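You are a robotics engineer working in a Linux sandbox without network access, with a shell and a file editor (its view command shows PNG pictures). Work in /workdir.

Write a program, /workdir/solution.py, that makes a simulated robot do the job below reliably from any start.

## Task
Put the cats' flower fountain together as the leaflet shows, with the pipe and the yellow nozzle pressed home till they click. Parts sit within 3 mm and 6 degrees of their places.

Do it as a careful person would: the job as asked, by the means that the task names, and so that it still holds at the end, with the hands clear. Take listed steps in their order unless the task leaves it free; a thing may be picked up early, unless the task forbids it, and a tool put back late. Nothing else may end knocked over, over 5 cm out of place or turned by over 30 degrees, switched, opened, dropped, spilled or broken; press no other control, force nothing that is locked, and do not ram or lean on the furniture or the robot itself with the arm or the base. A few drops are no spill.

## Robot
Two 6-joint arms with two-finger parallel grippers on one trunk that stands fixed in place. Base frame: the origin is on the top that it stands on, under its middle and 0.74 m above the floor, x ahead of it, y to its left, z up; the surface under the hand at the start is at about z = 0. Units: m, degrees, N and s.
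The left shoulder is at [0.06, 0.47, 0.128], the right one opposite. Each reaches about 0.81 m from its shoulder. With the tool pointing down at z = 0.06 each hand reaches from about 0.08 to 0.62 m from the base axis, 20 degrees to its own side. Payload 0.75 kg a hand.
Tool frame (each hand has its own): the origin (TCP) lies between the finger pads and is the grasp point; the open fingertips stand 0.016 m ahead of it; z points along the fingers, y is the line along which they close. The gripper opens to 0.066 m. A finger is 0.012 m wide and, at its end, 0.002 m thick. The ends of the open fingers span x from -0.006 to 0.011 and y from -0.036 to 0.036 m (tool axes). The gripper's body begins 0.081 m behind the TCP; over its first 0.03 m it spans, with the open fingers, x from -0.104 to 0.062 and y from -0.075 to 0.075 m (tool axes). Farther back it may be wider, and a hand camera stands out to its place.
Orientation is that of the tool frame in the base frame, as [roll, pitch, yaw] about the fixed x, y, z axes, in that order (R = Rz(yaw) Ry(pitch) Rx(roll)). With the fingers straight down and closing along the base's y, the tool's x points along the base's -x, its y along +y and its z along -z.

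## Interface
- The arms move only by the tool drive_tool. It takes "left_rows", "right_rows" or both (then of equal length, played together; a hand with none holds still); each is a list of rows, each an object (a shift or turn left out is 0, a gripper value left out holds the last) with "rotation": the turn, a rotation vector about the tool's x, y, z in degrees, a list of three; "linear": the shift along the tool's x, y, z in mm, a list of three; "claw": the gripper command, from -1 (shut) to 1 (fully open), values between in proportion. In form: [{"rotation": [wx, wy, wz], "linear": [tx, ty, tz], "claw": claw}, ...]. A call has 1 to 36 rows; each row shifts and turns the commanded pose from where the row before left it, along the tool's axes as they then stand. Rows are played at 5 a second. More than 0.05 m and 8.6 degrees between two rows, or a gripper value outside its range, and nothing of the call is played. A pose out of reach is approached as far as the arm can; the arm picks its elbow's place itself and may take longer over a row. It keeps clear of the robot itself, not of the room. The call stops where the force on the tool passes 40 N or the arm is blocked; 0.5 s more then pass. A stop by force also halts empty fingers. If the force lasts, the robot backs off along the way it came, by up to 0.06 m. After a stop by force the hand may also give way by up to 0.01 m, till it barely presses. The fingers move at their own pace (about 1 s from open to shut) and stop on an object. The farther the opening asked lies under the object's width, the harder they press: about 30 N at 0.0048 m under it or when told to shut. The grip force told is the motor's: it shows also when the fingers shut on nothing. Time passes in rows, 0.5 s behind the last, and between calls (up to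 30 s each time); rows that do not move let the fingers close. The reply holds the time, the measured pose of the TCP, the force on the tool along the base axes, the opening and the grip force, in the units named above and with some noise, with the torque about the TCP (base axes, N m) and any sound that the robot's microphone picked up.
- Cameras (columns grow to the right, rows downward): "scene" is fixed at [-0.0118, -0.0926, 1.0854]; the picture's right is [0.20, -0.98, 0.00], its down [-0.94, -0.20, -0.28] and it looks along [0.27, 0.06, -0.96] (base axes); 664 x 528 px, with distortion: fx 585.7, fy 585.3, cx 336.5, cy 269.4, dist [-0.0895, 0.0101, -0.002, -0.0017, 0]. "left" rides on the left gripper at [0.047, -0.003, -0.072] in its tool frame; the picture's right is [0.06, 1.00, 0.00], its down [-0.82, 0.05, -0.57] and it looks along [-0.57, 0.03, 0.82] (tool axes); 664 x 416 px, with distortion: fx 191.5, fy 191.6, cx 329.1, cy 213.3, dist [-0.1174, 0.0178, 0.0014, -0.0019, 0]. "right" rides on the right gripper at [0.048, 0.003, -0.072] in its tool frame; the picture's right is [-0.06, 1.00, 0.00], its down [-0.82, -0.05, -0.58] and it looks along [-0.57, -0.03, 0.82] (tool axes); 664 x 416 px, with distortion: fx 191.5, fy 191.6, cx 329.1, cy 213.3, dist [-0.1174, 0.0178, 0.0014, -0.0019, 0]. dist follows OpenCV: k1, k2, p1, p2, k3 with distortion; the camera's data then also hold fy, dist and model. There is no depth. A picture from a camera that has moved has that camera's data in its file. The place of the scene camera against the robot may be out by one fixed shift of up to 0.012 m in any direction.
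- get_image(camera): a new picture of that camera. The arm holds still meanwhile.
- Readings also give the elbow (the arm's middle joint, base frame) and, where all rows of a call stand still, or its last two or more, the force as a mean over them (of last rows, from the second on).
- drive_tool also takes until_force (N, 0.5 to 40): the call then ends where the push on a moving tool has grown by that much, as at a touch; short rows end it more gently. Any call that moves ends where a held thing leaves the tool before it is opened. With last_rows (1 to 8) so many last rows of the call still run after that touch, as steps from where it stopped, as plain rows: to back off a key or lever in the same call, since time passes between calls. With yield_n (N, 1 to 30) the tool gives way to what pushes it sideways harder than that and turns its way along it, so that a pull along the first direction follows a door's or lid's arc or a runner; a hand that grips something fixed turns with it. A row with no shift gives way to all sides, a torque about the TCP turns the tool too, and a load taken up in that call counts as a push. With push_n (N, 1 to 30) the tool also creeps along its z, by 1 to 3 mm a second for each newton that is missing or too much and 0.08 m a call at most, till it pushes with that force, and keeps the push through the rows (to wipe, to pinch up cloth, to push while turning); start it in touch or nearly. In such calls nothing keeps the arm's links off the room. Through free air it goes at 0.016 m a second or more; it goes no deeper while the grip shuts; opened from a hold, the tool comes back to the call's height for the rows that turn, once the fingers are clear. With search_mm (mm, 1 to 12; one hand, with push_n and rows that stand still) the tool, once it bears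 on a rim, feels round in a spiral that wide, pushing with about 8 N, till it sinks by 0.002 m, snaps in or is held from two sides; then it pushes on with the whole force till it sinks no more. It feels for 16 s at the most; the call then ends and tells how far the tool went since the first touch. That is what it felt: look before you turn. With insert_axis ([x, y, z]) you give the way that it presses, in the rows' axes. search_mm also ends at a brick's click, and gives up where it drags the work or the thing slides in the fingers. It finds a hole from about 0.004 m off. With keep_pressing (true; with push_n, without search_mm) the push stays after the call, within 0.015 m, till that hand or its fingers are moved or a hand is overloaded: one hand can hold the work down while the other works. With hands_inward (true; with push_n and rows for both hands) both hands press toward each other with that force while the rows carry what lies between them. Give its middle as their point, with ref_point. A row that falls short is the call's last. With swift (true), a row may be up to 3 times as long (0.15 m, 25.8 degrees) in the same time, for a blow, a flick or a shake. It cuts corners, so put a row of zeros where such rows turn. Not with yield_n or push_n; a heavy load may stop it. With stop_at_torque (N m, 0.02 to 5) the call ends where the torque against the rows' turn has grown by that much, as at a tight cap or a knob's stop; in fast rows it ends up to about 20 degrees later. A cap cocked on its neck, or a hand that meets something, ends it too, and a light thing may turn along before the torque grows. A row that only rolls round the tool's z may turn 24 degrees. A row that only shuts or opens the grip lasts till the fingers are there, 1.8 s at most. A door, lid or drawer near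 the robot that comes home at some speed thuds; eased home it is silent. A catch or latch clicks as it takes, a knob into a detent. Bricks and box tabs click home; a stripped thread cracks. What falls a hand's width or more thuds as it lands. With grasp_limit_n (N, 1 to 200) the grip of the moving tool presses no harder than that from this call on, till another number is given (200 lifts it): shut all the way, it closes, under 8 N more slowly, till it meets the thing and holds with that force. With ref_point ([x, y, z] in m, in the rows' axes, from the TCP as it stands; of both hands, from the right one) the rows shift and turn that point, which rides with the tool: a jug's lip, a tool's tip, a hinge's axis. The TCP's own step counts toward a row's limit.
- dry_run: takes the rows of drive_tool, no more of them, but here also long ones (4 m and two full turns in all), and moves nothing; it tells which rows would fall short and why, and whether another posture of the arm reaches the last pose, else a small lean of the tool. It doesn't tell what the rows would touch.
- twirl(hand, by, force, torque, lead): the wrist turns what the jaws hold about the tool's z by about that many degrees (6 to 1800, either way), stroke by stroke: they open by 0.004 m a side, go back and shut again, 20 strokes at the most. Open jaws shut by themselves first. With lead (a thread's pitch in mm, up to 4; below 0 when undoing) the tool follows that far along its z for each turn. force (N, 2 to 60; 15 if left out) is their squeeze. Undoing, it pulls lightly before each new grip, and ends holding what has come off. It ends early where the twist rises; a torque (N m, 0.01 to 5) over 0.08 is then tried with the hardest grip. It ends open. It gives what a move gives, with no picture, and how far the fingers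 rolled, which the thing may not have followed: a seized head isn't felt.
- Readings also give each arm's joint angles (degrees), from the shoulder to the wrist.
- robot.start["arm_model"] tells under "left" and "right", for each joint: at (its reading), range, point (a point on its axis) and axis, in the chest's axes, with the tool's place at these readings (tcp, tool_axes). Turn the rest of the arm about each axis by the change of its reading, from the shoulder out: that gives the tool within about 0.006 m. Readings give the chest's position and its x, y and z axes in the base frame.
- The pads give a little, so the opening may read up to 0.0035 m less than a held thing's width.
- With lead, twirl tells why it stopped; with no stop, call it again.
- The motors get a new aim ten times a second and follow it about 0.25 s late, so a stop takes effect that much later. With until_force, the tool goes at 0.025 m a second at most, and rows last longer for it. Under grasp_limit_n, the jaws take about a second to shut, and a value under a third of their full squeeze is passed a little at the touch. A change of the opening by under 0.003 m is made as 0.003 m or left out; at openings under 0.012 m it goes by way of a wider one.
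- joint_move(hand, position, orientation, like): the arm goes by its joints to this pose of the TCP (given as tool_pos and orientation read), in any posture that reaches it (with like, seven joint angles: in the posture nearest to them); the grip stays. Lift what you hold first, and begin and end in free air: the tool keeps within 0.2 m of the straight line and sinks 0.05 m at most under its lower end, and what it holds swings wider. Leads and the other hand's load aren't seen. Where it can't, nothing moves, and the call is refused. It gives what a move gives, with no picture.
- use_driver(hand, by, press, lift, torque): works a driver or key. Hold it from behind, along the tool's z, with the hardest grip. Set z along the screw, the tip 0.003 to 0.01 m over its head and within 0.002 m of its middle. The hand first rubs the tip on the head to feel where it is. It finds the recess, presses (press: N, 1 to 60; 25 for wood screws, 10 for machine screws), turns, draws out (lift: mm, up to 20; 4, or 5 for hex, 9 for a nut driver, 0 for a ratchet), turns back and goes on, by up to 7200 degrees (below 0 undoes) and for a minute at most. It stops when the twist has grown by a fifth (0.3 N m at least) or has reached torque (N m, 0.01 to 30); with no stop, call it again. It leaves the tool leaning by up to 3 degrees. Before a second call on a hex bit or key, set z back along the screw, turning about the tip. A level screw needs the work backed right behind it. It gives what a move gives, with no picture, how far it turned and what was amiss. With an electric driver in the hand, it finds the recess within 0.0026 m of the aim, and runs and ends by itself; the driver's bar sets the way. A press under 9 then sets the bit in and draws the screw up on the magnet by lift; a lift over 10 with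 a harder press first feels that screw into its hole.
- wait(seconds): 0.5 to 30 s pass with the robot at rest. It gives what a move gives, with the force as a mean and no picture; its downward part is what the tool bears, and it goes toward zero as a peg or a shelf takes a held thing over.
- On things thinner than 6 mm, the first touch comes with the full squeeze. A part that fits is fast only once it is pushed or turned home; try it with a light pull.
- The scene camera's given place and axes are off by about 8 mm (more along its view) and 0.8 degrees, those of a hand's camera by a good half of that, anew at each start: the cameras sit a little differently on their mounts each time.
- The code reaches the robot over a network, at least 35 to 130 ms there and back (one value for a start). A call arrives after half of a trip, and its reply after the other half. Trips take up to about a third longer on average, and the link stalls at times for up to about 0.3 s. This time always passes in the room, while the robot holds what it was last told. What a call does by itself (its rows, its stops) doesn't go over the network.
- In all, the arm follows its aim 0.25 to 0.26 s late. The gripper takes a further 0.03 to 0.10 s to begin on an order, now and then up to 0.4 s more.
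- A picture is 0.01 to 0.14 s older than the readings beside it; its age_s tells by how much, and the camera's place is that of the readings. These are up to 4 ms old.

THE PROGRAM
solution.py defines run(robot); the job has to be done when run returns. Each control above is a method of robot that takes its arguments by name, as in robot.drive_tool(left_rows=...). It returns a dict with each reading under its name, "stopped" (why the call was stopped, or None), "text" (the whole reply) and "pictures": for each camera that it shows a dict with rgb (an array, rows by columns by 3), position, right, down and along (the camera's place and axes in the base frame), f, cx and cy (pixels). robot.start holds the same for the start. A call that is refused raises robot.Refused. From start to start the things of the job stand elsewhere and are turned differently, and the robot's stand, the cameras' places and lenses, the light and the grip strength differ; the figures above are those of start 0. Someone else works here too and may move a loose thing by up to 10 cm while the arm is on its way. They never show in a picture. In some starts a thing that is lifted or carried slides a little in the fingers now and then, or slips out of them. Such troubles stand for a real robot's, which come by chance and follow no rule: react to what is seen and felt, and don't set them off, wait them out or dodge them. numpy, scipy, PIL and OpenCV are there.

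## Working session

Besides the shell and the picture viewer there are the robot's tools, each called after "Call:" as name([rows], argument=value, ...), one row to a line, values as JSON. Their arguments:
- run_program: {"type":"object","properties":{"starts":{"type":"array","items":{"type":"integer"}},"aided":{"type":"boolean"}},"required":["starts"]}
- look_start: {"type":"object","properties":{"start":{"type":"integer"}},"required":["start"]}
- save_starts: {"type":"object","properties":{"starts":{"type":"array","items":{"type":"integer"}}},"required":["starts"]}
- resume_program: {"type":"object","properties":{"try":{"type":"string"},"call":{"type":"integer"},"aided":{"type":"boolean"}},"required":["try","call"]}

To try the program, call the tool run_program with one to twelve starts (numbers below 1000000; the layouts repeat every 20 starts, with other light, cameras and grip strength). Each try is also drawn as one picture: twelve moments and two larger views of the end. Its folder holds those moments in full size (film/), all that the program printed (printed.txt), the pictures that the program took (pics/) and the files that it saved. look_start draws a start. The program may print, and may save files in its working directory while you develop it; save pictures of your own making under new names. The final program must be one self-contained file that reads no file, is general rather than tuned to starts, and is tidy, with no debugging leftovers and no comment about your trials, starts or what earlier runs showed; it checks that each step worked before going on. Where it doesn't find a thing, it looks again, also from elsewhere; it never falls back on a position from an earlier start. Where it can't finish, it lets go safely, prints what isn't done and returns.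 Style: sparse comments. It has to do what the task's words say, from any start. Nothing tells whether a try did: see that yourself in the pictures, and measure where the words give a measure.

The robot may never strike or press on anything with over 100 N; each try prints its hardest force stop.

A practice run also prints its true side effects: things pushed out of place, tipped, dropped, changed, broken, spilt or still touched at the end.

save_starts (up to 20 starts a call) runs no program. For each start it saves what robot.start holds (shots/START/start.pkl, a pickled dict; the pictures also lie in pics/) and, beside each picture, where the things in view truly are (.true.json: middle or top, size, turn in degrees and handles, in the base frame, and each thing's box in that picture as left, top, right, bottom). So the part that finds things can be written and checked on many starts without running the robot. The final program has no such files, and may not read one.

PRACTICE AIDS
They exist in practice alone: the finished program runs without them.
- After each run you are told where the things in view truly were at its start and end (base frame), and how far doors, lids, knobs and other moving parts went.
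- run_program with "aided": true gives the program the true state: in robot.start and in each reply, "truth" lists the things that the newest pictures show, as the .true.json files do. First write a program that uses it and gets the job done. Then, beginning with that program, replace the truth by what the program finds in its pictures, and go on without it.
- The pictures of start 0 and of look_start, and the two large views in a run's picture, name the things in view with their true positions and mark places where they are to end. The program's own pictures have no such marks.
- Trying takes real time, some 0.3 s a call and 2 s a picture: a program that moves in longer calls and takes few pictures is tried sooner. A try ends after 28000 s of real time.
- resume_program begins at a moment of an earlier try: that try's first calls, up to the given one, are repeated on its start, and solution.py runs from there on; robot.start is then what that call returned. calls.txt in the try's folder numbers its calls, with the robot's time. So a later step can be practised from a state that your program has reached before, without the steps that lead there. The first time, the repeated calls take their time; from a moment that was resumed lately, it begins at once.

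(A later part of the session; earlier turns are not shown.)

```bash
cd /workdir && cat src/p3_arm.py
```

```text
# ---------------------------------------------------------------- arms

class Joints(Frame):
    """The joints of an arm. Its errors are six offsets and the sag of the middle four."""

    def __init__(self, belief, start, name):
        model, chest = start['arm_model'][name], np.array(start['chest position']) * 1000
        used = [0, 1, 3, 4, 5, 6]
        self.zero, self.limits = np.array(model['at'])[used] * DEG, np.array(model['range'])[used] * DEG
        self.points, self.axes = np.array(model['point'])[used] * 1000 + chest, np.array(model['axis'])[used]
        self.axes /= norm(self.axes, axis=1)[:, None]
        self.tool = pose(Rotation.from_matrix(np.transpose(model['tool_axes'])).as_matrix(),
                         np.array(model['tcp']) * 1000 + chest)
        self.shoulder, self.wrist = self.points[1], carry(inv(self.tool), self.points[4])
        self.upper, self.fore = self.points[2] - self.shoulder, self.points[4] - self.points[2]
        self.error = np.array([0, 0, 0, 0, 0, 0, -0.4, -1, 0, 0]) * DEG
        self.q = self.zero
        base = Frame(belief, None, ONE, spread(4, 4, 0.35, 0.35))
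        super().__init__(belief, base, self.tool, np.array([1, 1, 2, 2.5, 2.5, 2.5, 0.6, 0.8, 0.5, 0.5]) * DEG)

    def forward(self, q):
        """The tool's pose, and the twist of each joint."""
        T, twists = ONE, np.zeros((6, 6))
        for k, (point, axis) in enumerate(zip(self.points, self.axes)):
            twists[3:, k] = T[:3, :3] @ axis
            twists[:3, k] = skew(carry(T, point)) @ twists[3:, k]
            R = spin(axis * (q[k] - self.zero[k]))
            T = T @ pose(R, point - R @ point)
        return T @ self.tool, twists

    def inverse(self, T):
        """The joint angles with the elbow up and the wrist bent down, and how near to a limit they are."""
        axes, q = self.axes, np.zeros(6)
        target = carry(T, self.wrist) - self.shoulder
        a, b = norm(self.upper), norm(self.fore)
        bend = np.arccos(np.clip((target @ target - a * a - b * b) / (2 * a * b), -1, 0.9999))
        q[2] = bend - angle_about(axes[2], self.upper, self.fore)
        q[0] = angle_about(axes[0], skew(axes[1]) @ Z, target)
        R = spin(axes[0] * q[0])
        q[1] = angle_about(axes[1], self.upper + spin(axes[2] * q[2]) @ self.fore, R.T @ target)
        R = (R @ spin(axes[1] * (q[1] + q[2]))).T @ T[:3, :3] @ self.tool[:3, :3].T
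        fore, last = self.fore / b, axes[5] * np.sign(axes[5] @ self.tool[:3, 2])
        q[4] = np.arccos(np.clip(fore @ R @ last, -1, 1)) - angle_about(axes[4], fore, last)
        q[3] = angle_about(axes[3], spin(axes[4] * q[4]) @ last, R @ last)
        R = (spin(axes[3] * q[3]) @ spin(axes[4] * q[4])).T @ R
        q[5] = angle_about(axes[5], self.tool[:3, 0], R @ self.tool[:3, 0])
        q = wrap(q + self.zero, 2 * np.pi)
        room = np.minimum(q - self.limits[:, 0], self.limits[:, 1] - q).min()
        return q, min(room, bend - 12 * DEG, q[4] - 12 * DEG, 100 * DEG - abs(q[3])) / DEG

    def bent(self, q):
        T, twists = self.forward(q)
        lever = (twists[:3] + skew(T[:3, 3]).T @ twists[3:])[2] / 400
        spring = np.hstack([np.eye(6), np.diag(lever)[:, 1:5]])
        T, twists = self.forward(q + spring @ self.error)
        return T, twists @ spring

    def set(self, q):
        self.q = q
        self.T, self.twists = self.bent(q)

    def correct(self, change):
        self.error = self.error + change
        self.set(self.q)

    def locate(self):
        W, J = self.parent.locate()
        J[:, self.slot] += adjoint(W) @ self.twists
        return W @ self.T, J


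def between(A, B, t):
    change = as_twist(inv(A) @ B)
    return pose(A[:3, :3] @ spin(change[3:] * t), A[:3, 3] + t * (B[:3, 3] - A[:3, 3]))


def row(A, B):
    change = as_twist(inv(A) @ B)
    return {'linear': change[:3].tolist(), 'rotation': (change[3:] / DEG).tolist()}


class Arm:
    PLAY = np.array([0.3, 0.55, 0.5, 0.1, 0.1, 0.3]) * DEG
    STIFFNESS = np.array([250, 250, 300, 75, 75, 30]) * 1000.0
    DRIFT = spread(0.35, 0.35, 0.1, 0.1)

    def __init__(self, robot, belief, name, on_reply):
        self.robot, self.name, self.on_reply = robot, name, on_reply
        self.joints = Joints(belief, robot.start, name)
        self.tool = Frame(belief, self.joints, ONE, self.DRIFT)
        self.side = np.sign(self.joints.shoulder[1])
        self.read(robot.start)
        self.aim, self.bias = self.joints.q, np.zeros(6)
        self.mount = inv(self.reading) @ Picture(robot.start['pictures'][name]).pose
        self.camera = Frame(belief, self.tool, self.mount, spread(3.5, 3.5, 0.4, 0.4))
        self.camera.name, self.camera.arm = name, self
        self.load = None

    def read(self, reply):
        get = lambda key: np.array(reply[f'{self.name}_{key}'])
        self.width, self.force = float(get('width')) * 1000, get('force')
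        self.now_at(pose(Rotation.from_euler('xyz', get('orientation'), degrees=True).as_matrix(),
                         get('tool_pos') * 1000))

    def now_at(self, reading):
        """Takes a reading; what the arm's model leaves unexplained changes as it moves."""
        before, self.reading = self.joints.T, reading
        self.joints.set(self.joints.inverse(reading)[0])
        keep = np.exp(-apart(before, self.joints.T) / 150)
        P, slot = self.tool.belief.P, self.tool.slot
        P[slot] *= keep
        P[:, slot] *= keep
        self.tool.T = as_pose(keep * as_twist(self.tool.T))
        self.tool.loosen(self.DRIFT * np.sqrt(1 - keep ** 2))

    def doubt(self):
        self.joints.loosen(np.full(10, 0.25 * DEG))
        self.camera.loosen(spread(0.5, 0.5, 0.1, 0.1))
        self.tool.loosen(spread(1, 1, 0.3, 0.3))

    def angles(self, goal):
        """The joint readings at which the tool truly has this pose, and their room to the limits."""
        goal = inv(self.joints.parent.world) @ goal @ inv(self.tool.T)
        reading = goal @ inv(self.joints.T) @ self.reading
        for _ in range(3):
            q, room = self.joints.inverse(reading)
            reading = goal @ inv(self.joints.bent(q)[0]) @ self.joints.forward(q)[0]
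        return self.joints.inverse(reading)

    def links(self, tool, q):
        joints = self.joints
        change = (q - joints.zero)[:, None] * joints.axes
        elbow = joints.shoulder + spin(change[0]) @ spin(change[1]) @ joints.upper
        corners = [joints.shoulder, elbow, carry(tool, joints.wrist), carry(tool, -125 * Z)]
        return np.linspace(corners[:-1], corners[1:], 8).reshape(-1, 3)

    def balls(self, tool=None, q=None):
        """Centres and radii of balls that cover the hand and the arm."""
        tool, q = (self.tool.world, self.joints.q) if tool is None else (tool, q)
        hand, links = hand_points(self.width), self.links(tool, q)
        radii = np.interp(hand[:, 2], (-80, 16), (13, 2.5))
        return np.vstack([carry(tool, hand), links]), np.concatenate([radii, np.full(len(links), 45)])

    def lowest(self, tool):
        hand = carry(tool, hand_points(self.width))[:, 2].min()
        return min(hand, self.load.shape.lowest(tool @ self.load.T)) if self.load else hand

    def drive(self, rows, **options):
        for first in range(0, len(rows), 36):
            reply = self.robot.drive_tool(**{self.name + '_rows': rows[first:first + 36]}, **options)
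            self.on_reply(reply)
            if 'out of reach' in reply['text']:
                reply = dict(reply, stopped='out of reach')
            if reply['stopped']:
                self.aim = self.joints.q
                break
        return reply

    def steer(self, aims):
        """Gives the motors these joint angles as their aims, one after the other."""
        rows, before = [], self.joints.forward(self.aim)[0]
        for self.aim in aims:
            after = self.joints.forward(self.aim)[0]
            change = as_twist(inv(before) @ after)
            count = int(max(norm(change[:3]) / 45, norm(change[3:]) / (8.3 * DEG))) + 1
            poses = [between(before, after, k / count) for k in range(count + 1)]
            rows += [row(a, b) for a, b in zip(poses, poses[1:])]
            before = after
        return self.drive(rows + [{}, {}])

    def follow(self, path, touching=False, gain=None):
        """Moves through joint angles, leading each joint by its friction's play."""
        start = here = self.joints.q
        slack, aims = np.zeros(6), []
        for q in path:
            moving = abs(q - here) > 0.04 * DEG
            slack = np.where(moving, np.sign(q - here) * self.PLAY, slack)
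            here = np.where(moving, q, here)
            aims.append(here + slack + self.bias)
        reply = self.steer(aims)
        if not reply['stopped'] and not touching:
            # Near its own body the robot holds the hand back without a word.
            if apart(self.joints.forward(here)[0], self.reading) > 28 and self.force[2] < 12:
                self.aim = self.joints.q + self.bias
                return dict(reply, stopped='held back')
            gain = gain or np.interp(abs(here - start).max() / DEG, (1, 15), (0.4, 1))
            self.bias = np.clip(self.bias + gain * (here - self.joints.q), -2 * DEG, 2 * DEG)
        return reply

    def slide(self, goal, pace=8, **options):
        """Moves the tool along a straight line, by about `pace` a row."""
        start = self.tool.world
        count = int(apart(start, goal) / pace) + 1
        return self.follow([self.angles(between(start, goal, (k + 1) / count))[0] for k in range(count)], **options)

    def stroke(self, goal, gain):
        """Draws back from a pose and comes down to it, each joint always from the same side."""
        back = self.angles(shift(z=7) @ goal)[0] + np.array([0.7, 0, 0, 0, 0, 0.8]) * DEG
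        near, last = (self.angles(shift(z=height) @ goal)[0] for height in (3, 0))
        self.follow([back, back, (back + near) / 2, near, (near + last) / 2, last], gain=gain)

    def press(self, start, enough, most=32):
        """Presses down ever harder, and keeps the tool under its pose `start` against its urge to swerve."""
        lead, first = self.bias.copy(), self.tool.world[2, 3]
        for force in range(9, 50, 3):
            T, twists = self.joints.forward(self.joints.q)
            sag = (twists[:3] + skew(T[:3, 3]).T @ twists[3:])[2] / self.STIFFNESS
            q = self.angles(shift(z=self.tool.world[2, 3] - start[2, 3]) @ start)[0]
            lead += (q - self.joints.q) * (0.2, 0, 0, 0.6, 0.6, 0.3)
            reply = self.steer([q + lead - force * sag] * 2)
            if enough() or reply['stopped'] or self.force[2] > most or first - self.tool.world[2, 3] > 12:
                break
        self.relax()

    def relax(self):
        """Stops pressing."""
        self.steer(np.linspace(self.aim, self.joints.q + self.bias, 3)[1:])

    def feel(self):
        """Feels round for a hole under the load."""
        self.drive([{}] * 5, push_n=4, search_mm=4, insert_axis=(-self.tool.world[2, :3]).tolist())
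        self.aim = self.joints.q

    def settle(self, goal, within=1.0, point=np.zeros(3), tries=3):
        for _ in range(tries):
            miss = carry(self.tool.world, point) - carry(goal, point)
            if norm(miss * (1, 1, 0.6)) < within and norm(as_twist(inv(goal) @ self.tool.world)[3:]) < within * DEG:
                break
            self.slide(goal)

    def route(self, start, goal):
        """Poses on the way: the wrist goes straight while the tool turns, and nothing dips."""
        joints = self.joints
        q0, q1 = joints.inverse(start)[0], joints.inverse(goal)[0]
        turns = (q1 - q0)[[0, 5]] @ np.sign(joints.axes[[0, 5], 2]) / DEG
        yaw = turns + wrap(yaw_of(goal @ inv(start)) - turns)
        wrists = carry(start, joints.wrist), carry(goal, joints.wrist)
        length = max(norm(wrists[1] - wrists[0]) / 32, norm(goal[:3, 3] - start[:3, 3]) / 32, abs(yaw) / 5.5,
                     norm(as_twist(inv(start) @ goal)[3:]) / (5.5 * DEG))
        poses = []
        for t in np.linspace(0, 1, int(length) + 4)[1:]:
            t = t - 0.4 * np.sin(2 * np.pi * t) / (2 * np.pi)
            T = turn(Z, t * yaw) @ between(start, turn(Z, -yaw) @ goal, t)
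            T = pose(T[:3, :3], wrists[0] + t * (wrists[1] - wrists[0]) - T[:3, :3] @ joints.wrist)
            dip = (1 - t) * self.lowest(start) + t * self.lowest(goal) - self.lowest(T)
            poses.append(shift(z=max(0, dip)) @ T)
        return poses

    def travel(self, goal):
        return self.follow([self.angles(T)[0] for T in self.route(self.tool.world, goal)])

    def grip(self, width, squeeze=200):
        self.drive([{'claw': float(np.clip(width / 33 - 1, -1, 1))}, {}, {}], grasp_limit_n=squeeze)
```

```bash
cd /workdir && cat src/p4_eyes.py
```

```text
# ---------------------------------------------------------------- looking

WORK_ZONE = np.array([(110, -600), (520, 600)])
FALL_ZONE = np.array([(-60, -650), (580, 650)])
TRAY_FLOOR = 5


class Eyes:
    def __init__(self, robot, belief, arms, parts):
        self.robot, self.belief, self.arms, self.parts = robot, belief, arms, parts
        self.scene = Frame(belief, None, Picture(robot.start['pictures']['scene']).pose, spread(7, 10, 0.7, 0.7))
        self.scene.name, self.scene.arm = 'scene', None
        self.random = np.random.default_rng(0)

    def shoot(self, camera):
        picture = Picture(self.robot.get_image(camera=camera.name)['pictures'][camera.name])
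        picture.camera, picture.seen, picture.missed = camera, {}, {}
        if camera.arm:
            camera.arm.now_at(picture.pose @ inv(camera.arm.mount))
            picture.bare = picture.clear.copy()
            picture.mask_fingers(inv(camera.T), camera.arm.width)
        return picture

    def viewer(self, picture, part):
        """A function from the part's pose before the camera to those of its edges that show."""
        camera = inv(picture.camera.world)
        others = [(other.shape, camera @ other.world) for other in self.parts if other.there and other is not part]
        balls = [arm.balls() for arm in self.arms if arm is not picture.camera.arm]
        centres, radii = carry(camera, np.vstack([b[0] for b in balls])), np.concatenate([b[1] for b in balls])

        def in_line(points, centres, radii):
            length = norm(points, axis=1, keepdims=True)
            along = points / length @ centres.T
            nearest = along.clip(0, length)
            return (centres ** 2).sum(1) - 2 * nearest * along + nearest ** 2 < radii ** 2

        def visible(T):
            edges = part.shape.edges
            edges = edges[faces(edges, T[None])[0] & picture.shows(carry(T, edges[:, :3]))]
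            points, middle = carry(T, edges[:, :3]), carry(T, part.shape.middle)[None]
            near = in_line(middle, centres, radii + part.shape.size)[0]
            hidden = in_line(points, centres[near], radii[near]).any(1)
            for shape, W in others + [(part.shape, T)]:
                if in_line(middle, carry(W, shape.middle)[None], shape.size + part.shape.size).any():
                    hidden |= shape.hides(carry(inv(W), points), inv(W)[:3, 3], -0.5 if W is T else 1.3)
            return edges[~hidden]

        return visible

    def climb(self, picture, edges, poses, blur, shake, most=120):
        """The best of many poses, bettered in ever sharper pictures. `shake` moves one by about a pixel."""
        edges = edges[faces(edges, poses[:60]).mean(0) > 0.12]
        edges = edges[self.random.permutation(len(edges))[:most]]
        scores = np.concatenate([picture.scores(edges, some, blur) for some in np.array_split(poses, len(poses) // 3000 + 1)])
        poses = poses[np.argsort(-scores)[:30]]
        while blur > 0.9:
            twists = self.random.standard_normal((len(poses), 30, 6)) @ shake.T * blur * 0.6
            twists[:, 0] = 0
            poses, blur = np.repeat(poses, 30, 0) @ as_poses(twists.reshape(-1, 6)), blur / 1.6
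            scores = picture.scores(edges, poses, blur).reshape(-1, 30)
            best = np.arange(len(scores)) * 30 + scores.argmax(1)
            poses = poses[np.concatenate([np.argsort(-scores.ravel())[:10], best[np.argsort(-scores.max(1))[:20]]])]
        return poses

    @staticmethod
    def floor(picture, shape, T):
        """The part of a fit's error that no number of edge points averages out."""
        ray = carry(T, shape.middle)
        pixel = norm(ray) / picture.focal[0]
        along = T[:3, :3].T @ ray / shape.size * 0.12 * pixel
        covariance = np.diag(np.repeat([0.1 + 0.08 * pixel, 0.15 * pixel / shape.size + 0.05 * DEG], 3) ** 2)
        covariance[:3, :3] += np.outer(along, along)
        return covariance

    def fit(self, picture, part, tries=1):
        return self.match(picture, part.shape, self.viewer(picture, part), *self.belief.expect(part, picture.camera), tries)

    def match(self, picture, shape, visible, expected, covariance, tries=1):
        """Fits a shape near where it is expected; None if too little of it would show."""
        floor, edges = self.floor(picture, shape, expected), visible(expected)
        if len(edges) < 18:
            return None
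        uv = picture.project(carry(expected, edges[:, :3]))
        extent = np.sqrt(uv.var(0).sum())
        if extent < 2.5:
            return None
        root = np.linalg.cholesky(covariance + floor)
        draw = lambda count: expected @ as_poses(self.random.standard_normal((count, 6)) @ root.T * 1.2)
        stray = np.sqrt(np.mean([(picture.project(carry(T, edges[:, :3])) - uv) ** 2 for T in draw(20)]))
        starts = [expected] if stray < 3 else []
        for k in range(tries if stray > 1 else 0):
            blur = 1.6 ** round(np.log(np.clip(min(stray / (3 + 2 * k), extent / 4), 1, 7)) / np.log(1.6))
            starts.append(self.climb(picture, edges, draw(min(int(200 * stray), 3000)), blur, root / stray)[0])
        fits = [Fit(picture, visible, start, expected, covariance + floor) for start in starts]
        fit = max(fits, key=lambda fit: fit.merit - 0.002 * fit.surprise ** 2)
        fit.floor = floor
        fit.good = fit.merit > np.interp(stray, (1.5, 5), (0.42, 0.52)) and fit.surprise < 4.8
        return fit

    def accept(self, picture, part, fit):
        self.belief.fuse(part, picture.camera, fit.pose, fit.information, fit.force, fit.floor)
        picture.seen[part] = fit

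    def doubt(self, picture, part, fit):
        """Allows that the part has moved or the arm is not where it seems, if that fits clearly better."""
        before = self.belief.P.copy()
        part.unsettle()
        if part.root is not part and all(other.root is not part.root for other in picture.seen):
            part.root.unsettle()
        if picture.camera.arm and not picture.seen and part.state != 'held':
            picture.camera.arm.doubt()
        wide = self.fit(picture, part, 3)
        if wide and wide.good and wide.merit > 0.55:
            margin = 0.05 + 0.01 * wide.surprise ** 2 if part.state in ('held', 'put') else 0.15 + 8 / (fit.count + 1)
            if wide.merit > fit.merit + (margin if fit.surprise < 4.8 else -0.02):
                return wide
        self.belief.P = before
        return fit

    def look(self, camera, *wanted):
        """Takes a picture and updates the belief by all known parts in it, the clearest first."""
        picture = self.shoot(camera)
        fits = {part: self.fit(picture, part) for part in self.parts if part.there and part.shape.colour}
        for part in sorted(filter(fits.get, fits), key=lambda part: -fits[part].merit * fits[part].count ** 0.15):
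            fit = self.fit(picture, part) if picture.seen else fits[part]
            for arm in self.arms:
                if arm.load is part and arm is not camera.arm and fit and fit.merit > 0.55 and fit.surprise > 3.8:
                    arm.doubt()
                    fit = self.fit(picture, part)
            if fit and not (fit.good and fit.quality > 0.75):
                if part in wanted and fit.count > 25 or fit.count > 100 and not fit.good and not picture.seen:
                    fit = self.doubt(picture, part, fit)
            if fit and fit.good:
                self.accept(picture, part, fit)
            elif fit and fit.count > 30 and fit.quality < 0.35:
                picture.missed[part] = fit
        return picture

    def turned(self, picture, part):
        """By how many edge points the part fits better when it is turned half round."""
        met = []
        for _ in range(2):
            fit = self.fit(picture, part)
            met.append(fit.met.sum() if fit and fit.count else 0)
            part.move(turn(Z, 180))
        return met[1] - met[0]

    def calibrate(self, arm):
        """Finds the hand camera's mount from the open fingers in its picture."""
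        picture = self.shoot(arm.camera)
        picture.clear, edges = picture.bare, finger_edges(arm.width)
        expected, covariance = self.belief.expect(arm.tool, arm.camera)
        root = np.linalg.cholesky(covariance)
        poses = expected @ as_poses(self.random.standard_normal((3000, 6)) @ root.T * 1.2)
        start = self.climb(picture, edges, poses, 1.6 ** 3, root / 8)[0]
        floor = np.diag(spread(0.2, 0.3, 0.15, 0.15) ** 2)
        fit = Fit(picture, lambda T: edges, start, expected, covariance + floor)
        if fit.quality > 0.6:
            self.belief.fuse(arm.tool, arm.camera, fit.pose, fit.information, fit.force, floor)

    def find_tray(self, picture, tray, part):
        """Looks for the rim of the tray that a part lies on."""
        camera = picture.camera.world
        twists = self.random.uniform(-1, 1, (12000, 6)) * spread(65, 0, 0, 2)
        poses = inv(camera) @ level(shift(z=-part.world[2, 3]) @ part.world) @ as_poses(twists)
        shake = np.diag([1, 1, 0, 0, 0, 1 / 200]) * camera[2, 3] / picture.focal[0]
        tray.T, tray.known = camera @ self.climb(picture, tray.shape.edges, poses, 1.6, shake, 400)[0], True

    def clues(self, picture, part, rest, lost):
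        """The rays through a part's colour, for each mm that they fall, and how likely each is to hit it."""
        shape, camera = part.shape, picture.camera.world
        eye, drop = camera[:3, 3], camera[2, 3] - TRAY_FLOOR - carry(rest, shape.anchor[0] * Z)[2]
        blur = max(1, 0.4 * shape.anchor[1] * picture.focal[0] / drop)
        like = cv2.GaussianBlur(picture.likeness(KEYS.index(shape.colour)), (0, 0), blur) * picture.clear
        v, u = np.nonzero(like[::2, ::2] > 0.3)
        if len(u) < 2:
            return None, np.zeros(1)
        rays = picture.rays(np.column_stack([u, v]) * 2.0) @ camera[:3, :3].T
        rays /= (-rays[:, 2:]).clip(0.01)
        places, zone = (eye + rays * drop)[:, :2], WORK_ZONE if lost is None else FALL_ZONE
        chance = like[2 * v, 2 * u] ** 3 * ((places > zone[0]) & (places < zone[1])).all(1)
        if lost is not None:
            chance *= 0.01 + np.exp(-0.5 * (norm(places - lost[:2], axis=1) / 80) ** 2)
        for other in self.parts:
            if other.there and other is not part and other.shape.colour:
                local = inv(other.world)
                if lost is None:
                    chance *= other.shape.distance(carry(local, np.insert(places, 2, 8, 1))) > 3
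                elif other.shape.colour == shape.colour:
                    chance *= ~other.shape.hides(carry(local, eye + rays * eye[2]), carry(local, eye), 2)
        return rays, chance

    def propose(self, picture, part, rest=ONE, lost=None, count=20000):
        """A few likely poses of a part that lies like `rest`; if `lost` at some place, also askew on other things."""
        shape, camera = part.shape, picture.camera.world
        eye, (height, size) = camera[:3, 3], shape.anchor
        rays, chance = self.clues(picture, part, rest, lost)
        if not chance.any():
            return []
        rays = rays[self.random.choice(len(rays), count, p=chance / chance.sum())]
        yaws = np.arctan2(-rays[:, 1], -rays[:, 0]) + self.random.uniform(0, shape.period if rest is ONE else 360, count) * DEG
        poses, floors = as_poses(np.outer(yaws, (0, 0, 0, 0, 0, 1))) @ rest, TRAY_FLOOR * (part.name != 'basin')
        shake = np.diag([1, 1, 0, 0, 0, bool(shape.period) / shape.size])
        if lost is not None:
            tilts = self.random.standard_normal((count, 6)) * spread(0, 0, 12, 0) * self.random.integers(0, 2, (count, 1))
            over_basin = norm((lost - self.parts[0].middle)[:2]) < 150 + shape.size
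            poses, floors = as_poses(tilts) @ poses, self.random.uniform(0, 95 if over_basin else 12, count)
            shake = np.diag([1, 1, 1, 1 / shape.size, 1 / shape.size, bool(shape.period) / shape.size])
        poses[:, 2, 3] = floors - (poses[:, 2, :3] @ shape.hull.T).min(1)
        patch = height * poses[:, :3, 2]
        poses[:, :2, 3] = (eye + rays * (eye[2] - poses[:, 2, 3] - patch[:, 2])[:, None] - patch)[:, :2]
        poses[:, :2, 3] += self.random.normal(0, 0.25 * size, (count, 2))
        pixel = (eye[2] - height) / picture.focal[0]
        blur = 1.6 ** round(np.log(np.clip(shape.size / pixel / 16, 1.6, 4)) / np.log(1.6))
        best = []
        for T in camera @ self.climb(picture, shape.edges, inv(camera) @ poses, blur, shake * pixel):
            if len(best) < 4 and all(norm(T[:3, 3] - other[:3, 3]) > 8 for other in best):
                best.append(T)
        if rest is ONE and shape.period == 360:
            return best + [T @ turn(Z, 180) for T in best]
        if rest is not ONE and not shape.period:
            return best + [T @ shift(*shape.middle) @ pose(spin(rest[2, :3] * np.pi), 0) @ shift(*-shape.middle) for T in best]
        return best

    def find(self, picture, part):
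        """Looks for a part that stands as it was laid out, and adopts the best pose if it fits well."""
        sigma = spread(8, 2 * (part.name != 'basin') + 0.2, 0.1, 6 * bool(part.shape.period) + 0.1)
        best = None
        for T in self.propose(picture, part):
            part.reset(None, T, sigma)
            expected, covariance = self.belief.expect(part, picture.camera)
            floor = self.floor(picture, part.shape, expected)
            fit = Fit(picture, self.viewer(picture, part), expected, expected, covariance + floor)
            fit.floor, fit.start = floor, T
            if best is None or fit.merit > best.merit:
                best = fit
        part.known = best is not None and best.merit > 0.5
        if part.known:
            part.reset(None, best.start, sigma)
            self.accept(picture, part, best)
        return best

    def guess(self, picture, part, lost):
        """Merits and poses of a lost part, lying on any of its sides; the best first."""
        camera, visible = picture.camera.world, self.viewer(picture, part)
        guesses = []
        for rest in part.shape.rests:
            starts = [inv(camera) @ T for T in self.propose(picture, part, rest, lost)]
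            fits = [Fit(picture, visible, T, T, np.diag(spread(4, 4, 5, 5) ** 2)) for T in starts]
            guesses += [(fit.merit, camera @ fit.pose) for fit in sorted(fits, key=lambda fit: -fit.merit)[:3]]
        return sorted((guess for guess in guesses if guess[0] > 0.4), key=lambda guess: -guess[0])

    def judge(self, part, views, T):
        """How well a guess holds up in several views, and the pose that they agree on."""
        covariance, merits = np.diag(spread(10, 10, 8, 8) ** 2), []
        for picture, camera, visible in views * 2:
            fit = self.match(picture, part.shape, visible, inv(camera) @ T, covariance)
            merits.append(fit.merit if fit else 0.35)
            if fit and fit.good:
                T = camera @ fit.pose
                covariance = np.linalg.inv(np.linalg.inv(covariance) + fit.information) + np.diag(spread(1.2, 1.2, 0.7, 0.7) ** 2)
        return np.mean(merits[len(views):]), T
```

```bash
cd /workdir && cat src/p2_vision.py; cat dev/build.py; cat dev/wrap.py; cat dev/x_weak.py; cat dev/x_install.py; cat dev/noz.py
```

```text
# ---------------------------------------------------------------- pictures

# Brightness and two colour differences; those count double, since shadows hardly change them.
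TONES = np.array([(0.58, 0.58, 0.58), (1.4, 0, -1.4), (0.8, -1.6, 0.8)], np.float32).T


def sample(image, uv, mode=cv2.INTER_LINEAR):
    uv = uv.astype(np.float32)
    return cv2.remap(image, uv[..., 0], uv[..., 1], mode, borderMode=cv2.BORDER_REPLICATE)


def likeness(rgb, key):
    """How much each colour is the key's, so that it falls across an edge from inside to outside."""
    log = np.log(rgb.clip(0) + 10)
    green = log[..., 1]
    if KEYS[key] in ('dark', 'light'):
        return green * (-1.6 if KEYS[key] == 'dark' else 1.6)
    mean, stray = COLOURS[KEYS[key]]
    parts = (log[..., 0] - green, log[..., 2] - green, green)
    return np.exp(-0.5 * sum(((part - m) / s) ** 2 for part, m, s in zip(parts, mean, stray)))


def faces(edges, poses):
    """For each pose of a shape before a camera: which of its edges are turned so that they show."""
    eye = -(poses[:, None, :3, 3] @ poses[:, :3, :3])[:, 0]
    return np.all([eye @ edges[:, k:k + 3].T > (edges[:, k:k + 3] * edges[:, :3]).sum(1) for k in (6, 9)], 0)


class Picture:
    def __init__(self, shot):
        self.rgb = cv2.GaussianBlur(shot['rgb'].astype(np.float32), (0, 0), 0.6)
        self.focal, self.centre = np.array([shot['f'], shot['fy']]), np.array([shot['cx'], shot['cy']])
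        self.lens = np.array(shot['dist'], float)
        axes = np.column_stack([shot['right'], shot['down'], shot['along']])
        self.pose = pose(Rotation.from_matrix(axes).as_matrix(), np.array(shot['position']) * 1000)
        self.clear = np.zeros(self.rgb.shape[:2], np.uint8)
        self.clear[3:-3, 3:-3] = 1
        self.cache = {}

    def sure(self, part, merit=0.52):
        return part in self.seen and self.seen[part].merit > merit

    def project(self, points):
        depth = np.maximum(points[..., 2], 1)
        x, y = (points[..., 0] / depth).clip(-2.6, 2.6), (points[..., 1] / depth).clip(-2.6, 2.6)
        k1, k2, p1, p2, k3 = self.lens.tolist()
        r = x * x + y * y
        gain = 1 + r * (k1 + r * (k2 + r * k3))
        u = x * gain + 2 * p1 * x * y + p2 * (r + 2 * x * x)
        v = y * gain + 2 * p2 * x * y + p1 * (r + 2 * y * y)
        return np.stack([u, v], -1) * self.focal + self.centre

    def rays(self, uv):
        flat = cv2.undistortPointsIter(((uv - self.centre) / self.focal)[:, None], np.eye(3), self.lens,
                                       None, None, (cv2.TERM_CRITERIA_COUNT, 40, 0))
        return np.column_stack([flat[:, 0], np.ones(len(uv))])

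    def mask_fingers(self, tool, width):
        rows, columns = self.clear.shape
        for side in (1, -1):
            end, inner, outer = finger_lines(width, side)
            uv = self.project(carry(tool, np.array([outer.mean(0), end[0], end[1], inner[1]])))
            border = columns if uv[0, 0] > uv[1, 0] else 0
            corners = np.vstack([uv, [uv[3, 0], rows], [border, rows], [border, uv[0, 1] - 4]]).astype(np.int32)
            cv2.fillPoly(self.clear, [corners], 0)
            cv2.polylines(self.clear, [corners], True, 0, 7)

    def shows(self, points):
        uv = self.project(points).round().astype(int).clip(0, np.array(self.clear.shape[::-1]) - 1)
        return (self.clear[uv[..., 1], uv[..., 0]] > 0) & (points[..., 2] > 15)

    def trace(self, points, tangents):
        """Edge points in the picture, and their outward normals there."""
        uv = self.project(points)
        along = self.project(points + 0.2 * tangents) - uv
        return uv, along[..., ::-1] * (-1, 1) / np.sqrt((along ** 2).sum(-1, keepdims=True) + 1e-12)

    def likeness(self, key):
        if key not in self.cache:
            self.cache[key] = likeness(self.rgb, key)
        return self.cache[key]

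    def slope(self, key, blur):
        if (key, blur) not in self.cache:
            soft = cv2.GaussianBlur(self.likeness(key), (0, 0), blur)
            scale = -2.5 * np.hypot(blur, 1) / 8
            self.cache[key, blur] = cv2.merge([cv2.Sobel(soft, -1, k, 1 - k, scale=scale) for k in (1, 0)])
        return self.cache[key, blur]

    def grain(self, blur):
        """The direction of the edges round each pixel, as a doubled angle."""
        if ('grain', blur) not in self.cache:
            u, v = (cv2.Sobel(self.rgb @ TONES, -1, k, 1 - k, scale=1 / 8) for k in (1, 0))
            uu, vv, uv = (u * u).sum(2), (v * v).sum(2), (u * v).sum(2)
            field = cv2.merge([uu - vv, 2 * uv]) / (uu + vv + 16 ** 2)[..., None]
            self.cache['grain', blur] = cv2.GaussianBlur(field, (0, 0), blur) * np.float32(np.hypot(blur, 2) / 2)
        return self.cache['grain', blur]

    def scores(self, edges, poses, blur):
        """For each pose of a shape before the camera: how well its edges meet the picture's."""
        R, t = poses[:, :3, :3].astype(np.float32), poses[:, None, :3, 3].astype(np.float32)
        edges = edges.astype(np.float32)
        points, tangents = edges[:, 0:3] @ R.transpose(0, 2, 1) + t, edges[:, 3:6] @ R.transpose(0, 2, 1)
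        facing = faces(edges, poses)
        uv, normals = self.trace(points, tangents)
        u, v, grain = normals[..., 0], normals[..., 1], sample(self.grain(blur), uv)
        score = 0.25 * (grain[..., 0] * (u * u - v * v) + grain[..., 1] * 2 * u * v).clip(-0.4, 1)
        for key in set(edges[:, 12].astype(int)) - {KEYS.index('any')}:
            some = edges[:, 12] == key
            score[:, some] += (sample(self.slope(key, blur), uv[:, some]) * normals[:, some]).sum(-1).clip(-0.1, 0.35)
        return (score * (facing & self.shows(points))).sum(1) / (facing.sum(1) + 3)

    def find_edges(self, uv, normals, keys, reach):
        """For each normal: where the picture's edge lies on it, how much that counts, and if one could show."""
        steps = np.arange(-reach - 2, reach + 2.1, 0.5)
        line = uv[:, None] + steps[None, :, None] * normals[:, None]
        aside = (normals[:, ::-1] * (1, -1))[:, None]
        left, middle, right = (sample(self.rgb, line + k * aside, cv2.INTER_CUBIC) for k in (-1, 0, 1))
        rgb, steps = (left + middle + right) / 3, steps[4:-4]
        slope = norm((rgb[:, 5:-3] - rgb[:, 3:-5]) @ TONES, axis=2) + 1e-6
        square = (2 - 1.5 * norm((right - left)[:, 4:-4] @ TONES, axis=2) / slope).clip(0, 1)
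        brightest = rgb[:, 4:-4].max(2)
        strong = (slope / (4 + 0.03 * brightest) - 0.5).clip(0, 1)
        suits = np.ones_like(slope)
        for key in set(keys.astype(int)) - {KEYS.index('any')}:
            like = likeness(rgb[keys == key], key)
            least = 0 if KEYS[key] in ('dark', 'light') else 0.4
            suits[keys == key] = (least + (like[:, 1:-7] - like[:, 7:-1]) / 0.25).clip(least / 2, 1)
        weight = np.zeros_like(slope)
        weight[:, 1:-1] = (slope[:, 1:-1] >= slope[:, 2:]) & (slope[:, 1:-1] > slope[:, :-2])
        weight *= square * strong * suits
        i, j = np.arange(len(uv)), (weight * slope ** 0.3 * np.exp(-(steps / reach) ** 2)).argmax(1).clip(1, len(steps) - 2)
        a, b, c = slope[i, j - 1], slope[i, j], slope[i, j + 1]
        offset = steps[j] + 0.25 * (a - c) / np.minimum(a - 2 * b + c, -1e-6)
        blind = (rgb[:, 4:-4].min((1, 2)) > 225) | (brightest.max(1) < 45)
        return offset.clip(-reach, reach), weight[i, j], ~blind


class Fit:
    """A shape's pose before a camera, refined from `start` by its edges under a Gaussian prior."""

    def __init__(self, picture, visible, start, expected, covariance):
        self.pose, self.quality, self.count, self.merit, self.surprise = start, 0, 0, 0, 0
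        prior = np.linalg.inv(covariance)
        for reach in (4, 3, 2, 2):
            edges = visible(self.pose)
            if len(edges) < 12:
                return
            uv, normals = picture.trace(carry(self.pose, edges[:, :3]), edges[:, 3:6] @ self.pose[:3, :3].T)
            offset, weight, lit = picture.find_edges(uv, normals, edges[:, 12], reach)
            found = uv + offset[:, None] * normals
            # Points closer together than a few pixels don't err independently.
            share = min(1.0, 2 * np.pi * np.sqrt(uv.var(0).sum()) / (2.5 * len(uv)))
            for _ in range(2):
                points = carry(self.pose, edges[:, :3])
                here = picture.project(points)
                miss = ((found - here) * normals).sum(1)
                pull = np.column_stack([((picture.project(points + 0.01 * axis) - here) * normals).sum(1) * 100
                                        for axis in self.pose[:3, :3].T])
                J = np.column_stack([pull, np.cross(edges[:, :3], pull)])
                w = share * (weight * edges[:, 13]) ** 2 / (1 + (miss / (0.2 * reach)) ** 2) / 0.4 ** 2
                # Blur moves all edges of one kind outward or inward a little.
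                kinds = edges[:, 12:13] == np.unique(edges[:, 12])
                blurred = (kinds.T * w) / (kinds.T @ w + 1 / 0.25 ** 2)[:, None]
                weighted = (J - kinds @ (blurred @ J)).T * w
                self.information, force = weighted @ J, weighted @ miss
                error = as_twist(inv(expected) @ self.pose)
                change = np.linalg.solve(self.information + prior, force - prior @ error)
                self.pose = self.pose @ as_pose(change)
                self.force = force - self.information @ change
        near = abs(miss) < 0.65 + 0.25 * picture.focal[0] / norm(points, axis=1)
        self.edges, self.met = edges, near * (weight / 0.7).clip(0, 1)
        counts = edges[:, 13] * np.maximum(lit, self.met)
        self.quality, self.count = self.met @ edges[:, 13] / (counts.sum() + 1), counts.sum()
        self.merit, self.surprise = self.quality * self.count / (self.count + 10), np.sqrt(error @ prior @ error)


# ---------------------------------------------------------------- estimation

class Frame:
    """A pose against a parent frame, with six places in the filter for its error."""

    def __init__(self, belief, parent, T, sigma):
        self.belief, self.parent, self.T = belief, parent, T
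        self.slot = belief.add(self, sigma)

    def locate(self):
        """The pose in the world, and the twist that each error of the filter gives it."""
        W, J = self.parent.locate() if self.parent else (ONE, np.zeros((6, len(self.belief.P))))
        W = W @ self.T
        J[:, self.slot] += adjoint(W)
        return W, J

    @property
    def world(self):
        return self.parent.world @ self.T if self.parent else self.T

    def against(self, other):
        (W, J), (V, K) = self.locate(), other.locate() if other else (ONE, 0)
        return inv(V) @ W, adjoint(inv(W)) @ (J - K)

    def correct(self, change):
        self.T = self.T @ as_pose(change)

    def loosen(self, sigma, axes=None):
        root = np.diag(sigma) if axes is None else adjoint(axes) * sigma
        self.belief.P[self.slot, self.slot] += root @ root.T

    def reset(self, parent, T, sigma):
        self.parent, self.T = parent, T
        self.belief.P[self.slot], self.belief.P[:, self.slot] = 0, 0
        self.loosen(sigma)

    def move(self, T):
        A = np.eye(len(self.belief.P))
        A[self.slot, self.slot] = adjoint(inv(T))
        self.T, self.belief.P = self.T @ T, A @ self.belief.P @ A.T

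    def attach(self, parent):
        T, H = self.against(parent)
        A = np.eye(len(self.belief.P))
        A[self.slot] = H
        self.parent, self.T, self.belief.P = parent, T, A @ self.belief.P @ A.T


class Belief:
    def __init__(self):
        self.P, self.frames = np.zeros((0, 0)), []

    def add(self, frame, sigma):
        count = len(self.P)
        self.P = np.pad(self.P, (0, len(sigma)))
        self.P[count:, count:] = np.diag(np.square(sigma))
        self.frames.append(frame)
        return slice(count, len(self.P))

    def expect(self, frame, camera):
        T, H = frame.against(camera)
        return T, H @ self.P @ H.T

    def fuse(self, frame, camera, measured, information, force, floor):
        done = np.zeros(len(self.P))
        for _ in range(3):
            T, H = frame.against(camera)
            gain = self.P @ H.T @ np.linalg.inv(information @ (H @ self.P @ H.T + floor) + np.eye(6))
            change = gain @ (force - information @ (as_twist(inv(measured) @ T) - H @ done)) - done
            done += change
            for each in self.frames:
                each.correct(change[each.slot])
        self.P = self.P - gain @ information @ H @ self.P
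        self.P = (self.P + self.P.T) / 2

    def constrain(self, frame, other, T, information):
        self.fuse(frame, other, T, information, np.zeros(6), np.zeros((6, 6)))


class Part(Frame):
    # How far a part may have gone unnoticed, by its state; if held, in the tool's axes.
    PLAY = {'loose': spread(6, 0.5, 0.3, 5), 'put': spread(3, 4, 4, 4), 'seated': spread(0.7, 0.3, 0.7, 1),
            'held': np.array([3, 0.7, 3, 2 * DEG, 5 * DEG, 3 * DEG])}

    def __init__(self, belief, name):
        super().__init__(belief, None, ONE, np.zeros(6))
        self.name, self.shape, self.known, self.state = name, SHAPES[name], False, 'loose'
        self.origin, self.grasp, self.dropped, self.shunned = None, None, False, []

    @property
    def root(self):
        return self.parent.root if isinstance(self.parent, Part) else self

    @property
    def there(self):
        return self.known and self.root.known

    @property
    def middle(self):
        return carry(self.world, self.shape.middle)

    def unsettle(self):
        axes = inv(self.T) @ shift(z=8) if self.state == 'held' else inv(self.world) @ shift(*self.middle)
        self.loosen(self.PLAY[self.state], axes)

    def flatten(self):
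        """Takes the part to lie flat on one of its faces, if it nearly does."""
        up = self.world[2, :3]
        face = max((rest[2, :3] for rest in self.shape.rests), key=lambda face: face @ up)
        if norm(face - up) * self.shape.size < 5:
            information = np.pad((np.eye(3) - np.outer(up, up)) / (0.3 * DEG) ** 2, (3, 0))
            self.belief.constrain(self, None, self.world @ pose(spin(np.cross(face, up)), 0), information)
# build.py [final] | - [expfile] | run_start:call[,run_start:call...] expfile
import sys,glob,base64,zlib,pickle
s=''.join(open(f).read() for f in sorted(glob.glob('/workdir/src/p[1-9]*.py')))
a=sys.argv[1:]
if a!=['final']:
    s+=open('/workdir/dev/wrap.py').read(); R={}
    for spec in a[0].split(',') if a and a[0]!='-' else []:
        run,n=spec.split(':'); run='/workdir/runs/'+run.replace('_','_start'); f=sorted(glob.glob(f'{run}/ck_{n}_*.pkl'))[0]
        t=[l[2]['time_s'] for l in pickle.load(open(run+'/log.pkl','rb'))[:int(n)] if 'time_s' in l[2]][-1]
        R[t]=base64.b64encode(zlib.compress(open(f,'rb').read())).decode(); print(f,t)
    s+='RESUME=%r\n'%R
    if len(a)>1: s+=open(a[1]).read()
open('/workdir/solution.py','w').write(s); compile(s,'s','exec')


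# ================================================================ DEV WRAPPER
import pickle, io, time, base64, traceback, zlib
np.set_printoptions(precision=1, suppress=True, linewidth=250, floatmode='fixed', sign=' ')
NAMES={'fountain basin':'basin','fountain pump':'pump','intake sponge':'sponge','filter holder':'holder','carbon filter':'filter','fountain cover':'cover','fountain flower':'flower','riser pipe':'pipe','yellow nozzle':'nozzle','flower fountain tray':'tray'}
class D: pass
D.log=[]; D.n=0; D.truth={}; D.t=0; D.out=None; D.npic=0; D.job=None; D.tic=time.process_time()
def say(*a):
    D.out.write(' '.join(str(x) for x in a)+'\n'); D.out.flush()
class Proxy:
    def __init__(s, r): s.r=r; s.start=r.start; s.Refused=r.Refused
    def __getattr__(s, k):
        def f(**kw):
            D.n+=1
            try: rep=getattr(s.r,k)(**kw)
            except s.Refused as e:
                say('#%d REFUSED'%D.n,k,e); raise
            D.log.append((k,kw,{a:b for a,b in rep.items() if a!='pictures'}|({'pictures':{c:{x:y for x,y in p.items() if x!='rgb'} for c,p in rep['pictures'].items()}} if 'pictures' in rep else {})))
            if 'time_s' in rep: D.t=rep['time_s']
            if k=='get_image' and rep.get('truth'): D.truth=rep['truth']
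            if k!='get_image':
                h='left' if 'left_rows' in kw or kw.get('hand')=='left' else 'right'
                ex={a:b for a,b in rep.items() if a not in ('text','truth','pictures','time_s','stopped') and not a.startswith(('left','right','chest'))}
                say('#%d t%.1f'%(D.n,D.t),h[0],len(kw.get(h+'_rows',[])),'grip' if 'grasp_limit_n' in kw else 'feel' if 'search_mm' in kw else {a:b for a,b in kw.items() if 'rows' not in a} or '',np.array(rep[h+'_tool_pos'])*1000,'F',np.array(rep[h+'_force']),'w%.1f'%(rep[h+'_width']*1000),rep['stopped'] or '', 'HEARD '+str(rep['heard']) if 'heard' in rep else '')
            return rep
        return f
def true_of(part):
    th=D.truth if isinstance(D.truth,list) else D.truth.get('things',[])
    c=[t for t in th if NAMES.get(t['name'])==part.name]
    if not c: return None
    m=carry(part.world,part.shape.middle)
    return min(c,key=lambda t:norm(np.array(t['centre'])*1000-m))
def err(part):
    t=true_of(part)
    if t is None: return ''
    e=carry(part.world,part.shape.middle)-np.array(t['centre'])*1000
    return '(%.1f %.1f %.1f y%.1f t%.0f/%s)'%(*e,wrap(yaw_of(part.world)-t['yaw'],part.shape.period) if part.shape.period else 0,tilt_of(part.world),t['tilt'])
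def dumps(job):
    class P(pickle.Pickler):
        def persistent_id(s,o):
            if isinstance(o,Proxy): return ('robot','')
            if isinstance(o,type) and globals().get(o.__name__) is o: return ('cls',o.__name__)
            if isinstance(o,Shape): return ('shape',[k for k,v in SHAPES.items() if v is o][0])
    b=io.BytesIO(); P(b).dump(job); return b.getvalue()
def loads(b,robot):
    class U(pickle.Unpickler):
        def persistent_load(s,i): return robot if i[0]=='robot' else globals()[i[1]] if i[0]=='cls' else SHAPES[i[1]]
    return U(io.BytesIO(b)).load()
def brief(a):
    return 'pic' if isinstance(a,Picture) else a.name if hasattr(a,'name') else 'g(%d,%d,%d%s)'%(a.height,a.yaw,a.lean,'' if a.depth==8 else ',d%d'%a.depth) if isinstance(a,Grasp) else '%s/%.0f'%(a[:3,3],yaw_of(a)) if isinstance(a,np.ndarray) and a.ndim==2 else '[%s]'%','.join(map(brief,a)) if isinstance(a,(list,tuple)) else '%.1f'%a if isinstance(a,float) else str(a)
def traced(cls,name,check=False):
    if not hasattr(cls,name): return
    f=getattr(cls,name)
    def g(s,*a,**k):
        say('==',name,*map(brief,a[:1] if name=='confirm' else a),'call',D.n)
        if check: open('ck_%d_%s.pkl'%(D.n,name),'wb').write(dumps((s,a,D.n)))
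        try: r=f(s,*a,**k)
        except Trouble as e:
            say('== TROUBLE in',name,e); raise
        if r is not None and not isinstance(r,(Picture,list)): say('==',name,'->',brief(r))
        return r
    g.__name__=name
    setattr(cls,name,g)
for n_ in 'search fetch release set_down seated find_fountain orient align confirm'.split(): traced(Job,n_)
for n_ in 'advance put insert recover push'.split(): traced(Job,n_,True)
traced(Planner,'plan')
_stroke=Arm.stroke
def stroke(s,goal,*a):
    _stroke(s,goal,*a); say('   miss',(s.tool.world@s.load.T-goal@s.load.T)[:3,3])
Arm.stroke=stroke
_doubt=Eyes.doubt
def doubt(s,p,part,fit):
    f=_doubt(s,p,part,fit); p.all[part]=f; f.doubted='' if f is fit else '*%.2f'%fit.quality; return f
Eyes.doubt=doubt
_turned=Eyes.turned
def turned(s,p,part):
    v=_turned(s,p,part); say('   vote',part.name,'%.0f'%v); return v
Eyes.turned=turned
_shoot,_fit,_look,_find=Eyes.shoot,Eyes.fit,Eyes.look,Eyes.find
def shoot(s,camera):
    p=_shoot(s,camera); p.all={}; p.n=D.n; return p
def fit(s,picture,part,*a,**k):
    f=_fit(s,picture,part,*a,**k)
    if f: picture.all[part]=f
    return f
def draw(p,tag=''):
    im=cv2.resize(p.rgb[...,::-1].clip(0,255).astype(np.uint8),None,fx=2,fy=2,interpolation=cv2.INTER_CUBIC)
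    for f in p.all.values():
        if f.count:
            for u,m in zip(p.project(carry(f.pose,f.edges[:,:3])),f.met): cv2.circle(im,tuple((((u+.5)*2-.5)*16).astype(int)),14,(255,0,255) if m>.3 else (0,0,255),-1,cv2.LINE_AA,4)
    cv2.imwrite('o%04d.jpg'%p.n,im if not p.camera.arm else im[:560,164:1164],[cv2.IMWRITE_JPEG_QUALITY,88])
def look(s,camera,*w,**k):
    open('s%04d.pkl'%(D.n+1),'wb').write(zlib.compress(dumps((s,camera,w)),1))
    p=_look(s,camera,*w,**k)
    say('#%d'%p.n,camera.name.upper(),*['%s%s%.2f/%d/%.1f%s%s'%(pt.name[:3],':' if pt in p.seen else '!',f.quality,f.count,f.surprise,getattr(f,'doubted',''),err(pt) if pt in w or pt.name in('basin','pipe') else '') for pt,f in p.all.items()])
    draw(p); return p
def find(s,p,part,*a,**k):
    f=_find(s,p,part,*a,**k)
    say('   find',part.name,p.camera.name,f and '%.2f/%d'%(f.merit,f.count),part.known and (brief(part.world),err(part)))
    if f: p.all[part]=f; draw(p)
    return f
Eyes.shoot,Eyes.fit,Eyes.look,Eyes.find=shoot,fit,look,find
_guess,_judge=Eyes.guess,Eyes.judge
def what(part,T): return '%s u%s'%(carry(T,part.shape.middle).round().astype(int),T[2,:3])
def guess(s,p,part,lost):
    g=_guess(s,p,part,lost); t=true_of(part)
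    say('   guess',p.camera.name,*['%.2f%s'%(m,what(part,T)) for m,T in g[:3]],'TRUE',t and (t['centre'],t['tilt'])); return g
def judge(s,part,views,T):
    m,U=_judge(s,part,views,T); say('   judge %.2f'%m,what(part,U)); return m,U
Eyes.guess,Eyes.judge=guess,judge
DROPS={}; FORCE=[]
_follow,_hold=Arm.follow,Job.hold
def hold(s,arm,part,grasp):
    _hold(s,arm,part,grasp); D.fall=None
    if D.rng.random()<DROPS.get(part.name,0) and not part.dropped: D.fall=D.rng.uniform(20,130) if D.rng.random()<.7 else D.rng.uniform(0.1,1)**0.7*(norm((part.world-s.seat(part))[:2,3])+230)
def follow(s,path,**k):
    if s.load and getattr(D,'fall',None):
        pts=np.array([s.joints.forward(q)[0][:3,3] for q in [s.joints.q]+list(path)]); L=np.cumsum(norm(np.diff(pts,axis=0),axis=1))
        if L[-1]>D.fall:
            i=int(np.searchsorted(L,D.fall)); D.fall=None; D.openat=(max(0,min(i,len(path)-1)-1),(s.width+8)/33-1); say('== INJECT DROP',s.load.name)
            r=_follow(s,path[:i+2],**k); s.grip(0); return dict(r,stopped='stopped: the held thing left the tool')
        D.fall-=L[-1]
    return _follow(s,path,**k)
_drive=Arm.drive
def drive(s,rows,**k):
    if getattr(D,'openat',None):
        i,c=D.openat; D.openat=None; rows=list(rows); i=min(i,len(rows)-1); rows[i]=dict(rows[i],claw=min(1,c))
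    return _drive(s,rows,**k)
Arm.follow,Job.hold,Arm.drive=follow,hold,drive
_work=Job.work
def work(s):
    try: _work(s)
    except Trouble: raise
    except Exception:
        say(traceback.format_exc()); raise
Job.work=work
_run=run
def run(robot):
    D.out=open('trace.txt','w'); r=Proxy(robot); D.rng=np.random.default_rng(int(abs(robot.start['left_force'][0]*1000+robot.start['right_tool_pos'][0]*1e6+robot.start['left_tool_pos'][1]*1e7)))
    try:
        if RESUME:
            job,a,D.n=loads(zlib.decompress(base64.b64decode(RESUME[min(RESUME,key=lambda t:abs(t-robot.start.get("time_s",0)))])),r); job.on_reply(robot.start) if 'time_s' in robot.start else 0; resumed(job,*a)
        else: _run(r)
    except Exception:
        say(traceback.format_exc()); print(traceback.format_exc()[-500:])
    finally:
        pickle.dump(D.log,open('log.pkl','wb')); print('calls',D.n,'t',D.t,'cpu %.0f'%(time.process_time()-D.tic))
# the held press gives up early, so that the fingertip push has to finish
_press=Arm.press
def press(s,start,enough,most=32):
    if s.load:
        _press(s,start,enough,D.rng.uniform(4,15)); say('== WEAK PRESS',enough())
    else: _press(s,start,enough,most)
Arm.press=press
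_insert2=Job.insert
def insert(s,part,arm,cameras,attempt):
    ok=_insert2(s,part,arm,cameras,attempt)
    return ok or part.name=='nozzle' and s.depth(part)<7.5
Job.insert=insert
_wedged=Job.wedged
Job.wedged=lambda s,part:_wedged(s,part) or part.name=='nozzle' and part.state=='put' and s.depth(part)<8.5
def resumed(job,part,*a):
    job.install(part); job.withdraw()
# noz.py glob: the nozzle's true tilt along its way
import pickle,glob,sys,numpy as np
from scipy.spatial.transform import Rotation as R
for run in sorted(sum((glob.glob('/workdir/runs/'+g) for g in sys.argv[1:]),[])):
    try: L=pickle.load(open(run+'/log.pkl','rb'))
    except Exception: continue
    sn=[n for n,(k,kw,r) in enumerate(L) if 'snap' in str(r.get('heard'))]
    if len(sn)<2: continue
    s=sn[-1]; r=L[s][2]
    pos={h:np.array(r[h+'_tool_pos']) for h in('left','right')}
    h='left' if 'left_rows' in L[s][1] else 'right'
    M=R.from_euler('xyz',r[h+'_orientation'],degrees=True).as_matrix()
    lean=np.degrees(np.arcsin(M[2,0])); roll=np.degrees(np.arcsin(M[2,1]))
    seq=[]
    for n,(k,kw,q) in enumerate(L):
        if k=='get_image' and n>s-32:
            for t in q.get('truth',[]):
                if t['name']=='yellow nozzle' and t['centre'][2]>0.04: seq.append(str(t['tilt']))
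        if n==s: seq.append('|')
    pipe=[t['tilt'] for k,kw,q in L[s:] if k=='get_image' for t in q.get('truth',[]) if t['name']=='riser pipe']
    q=r[h+'_joint angles']
    print(run[-12:],h[0],'lean %5.1f roll %5.1f'%(lean,roll),'F %4.1f'%max(L[i][2].get(h+'_force',[0,0,0])[2] for i in range(s-4,s+1)),'q4 %4.0f q5 %4.0f q6 %4.0f'%tuple(q[4:]),'pipe',pipe[-1:] ,''.join(seq))
```

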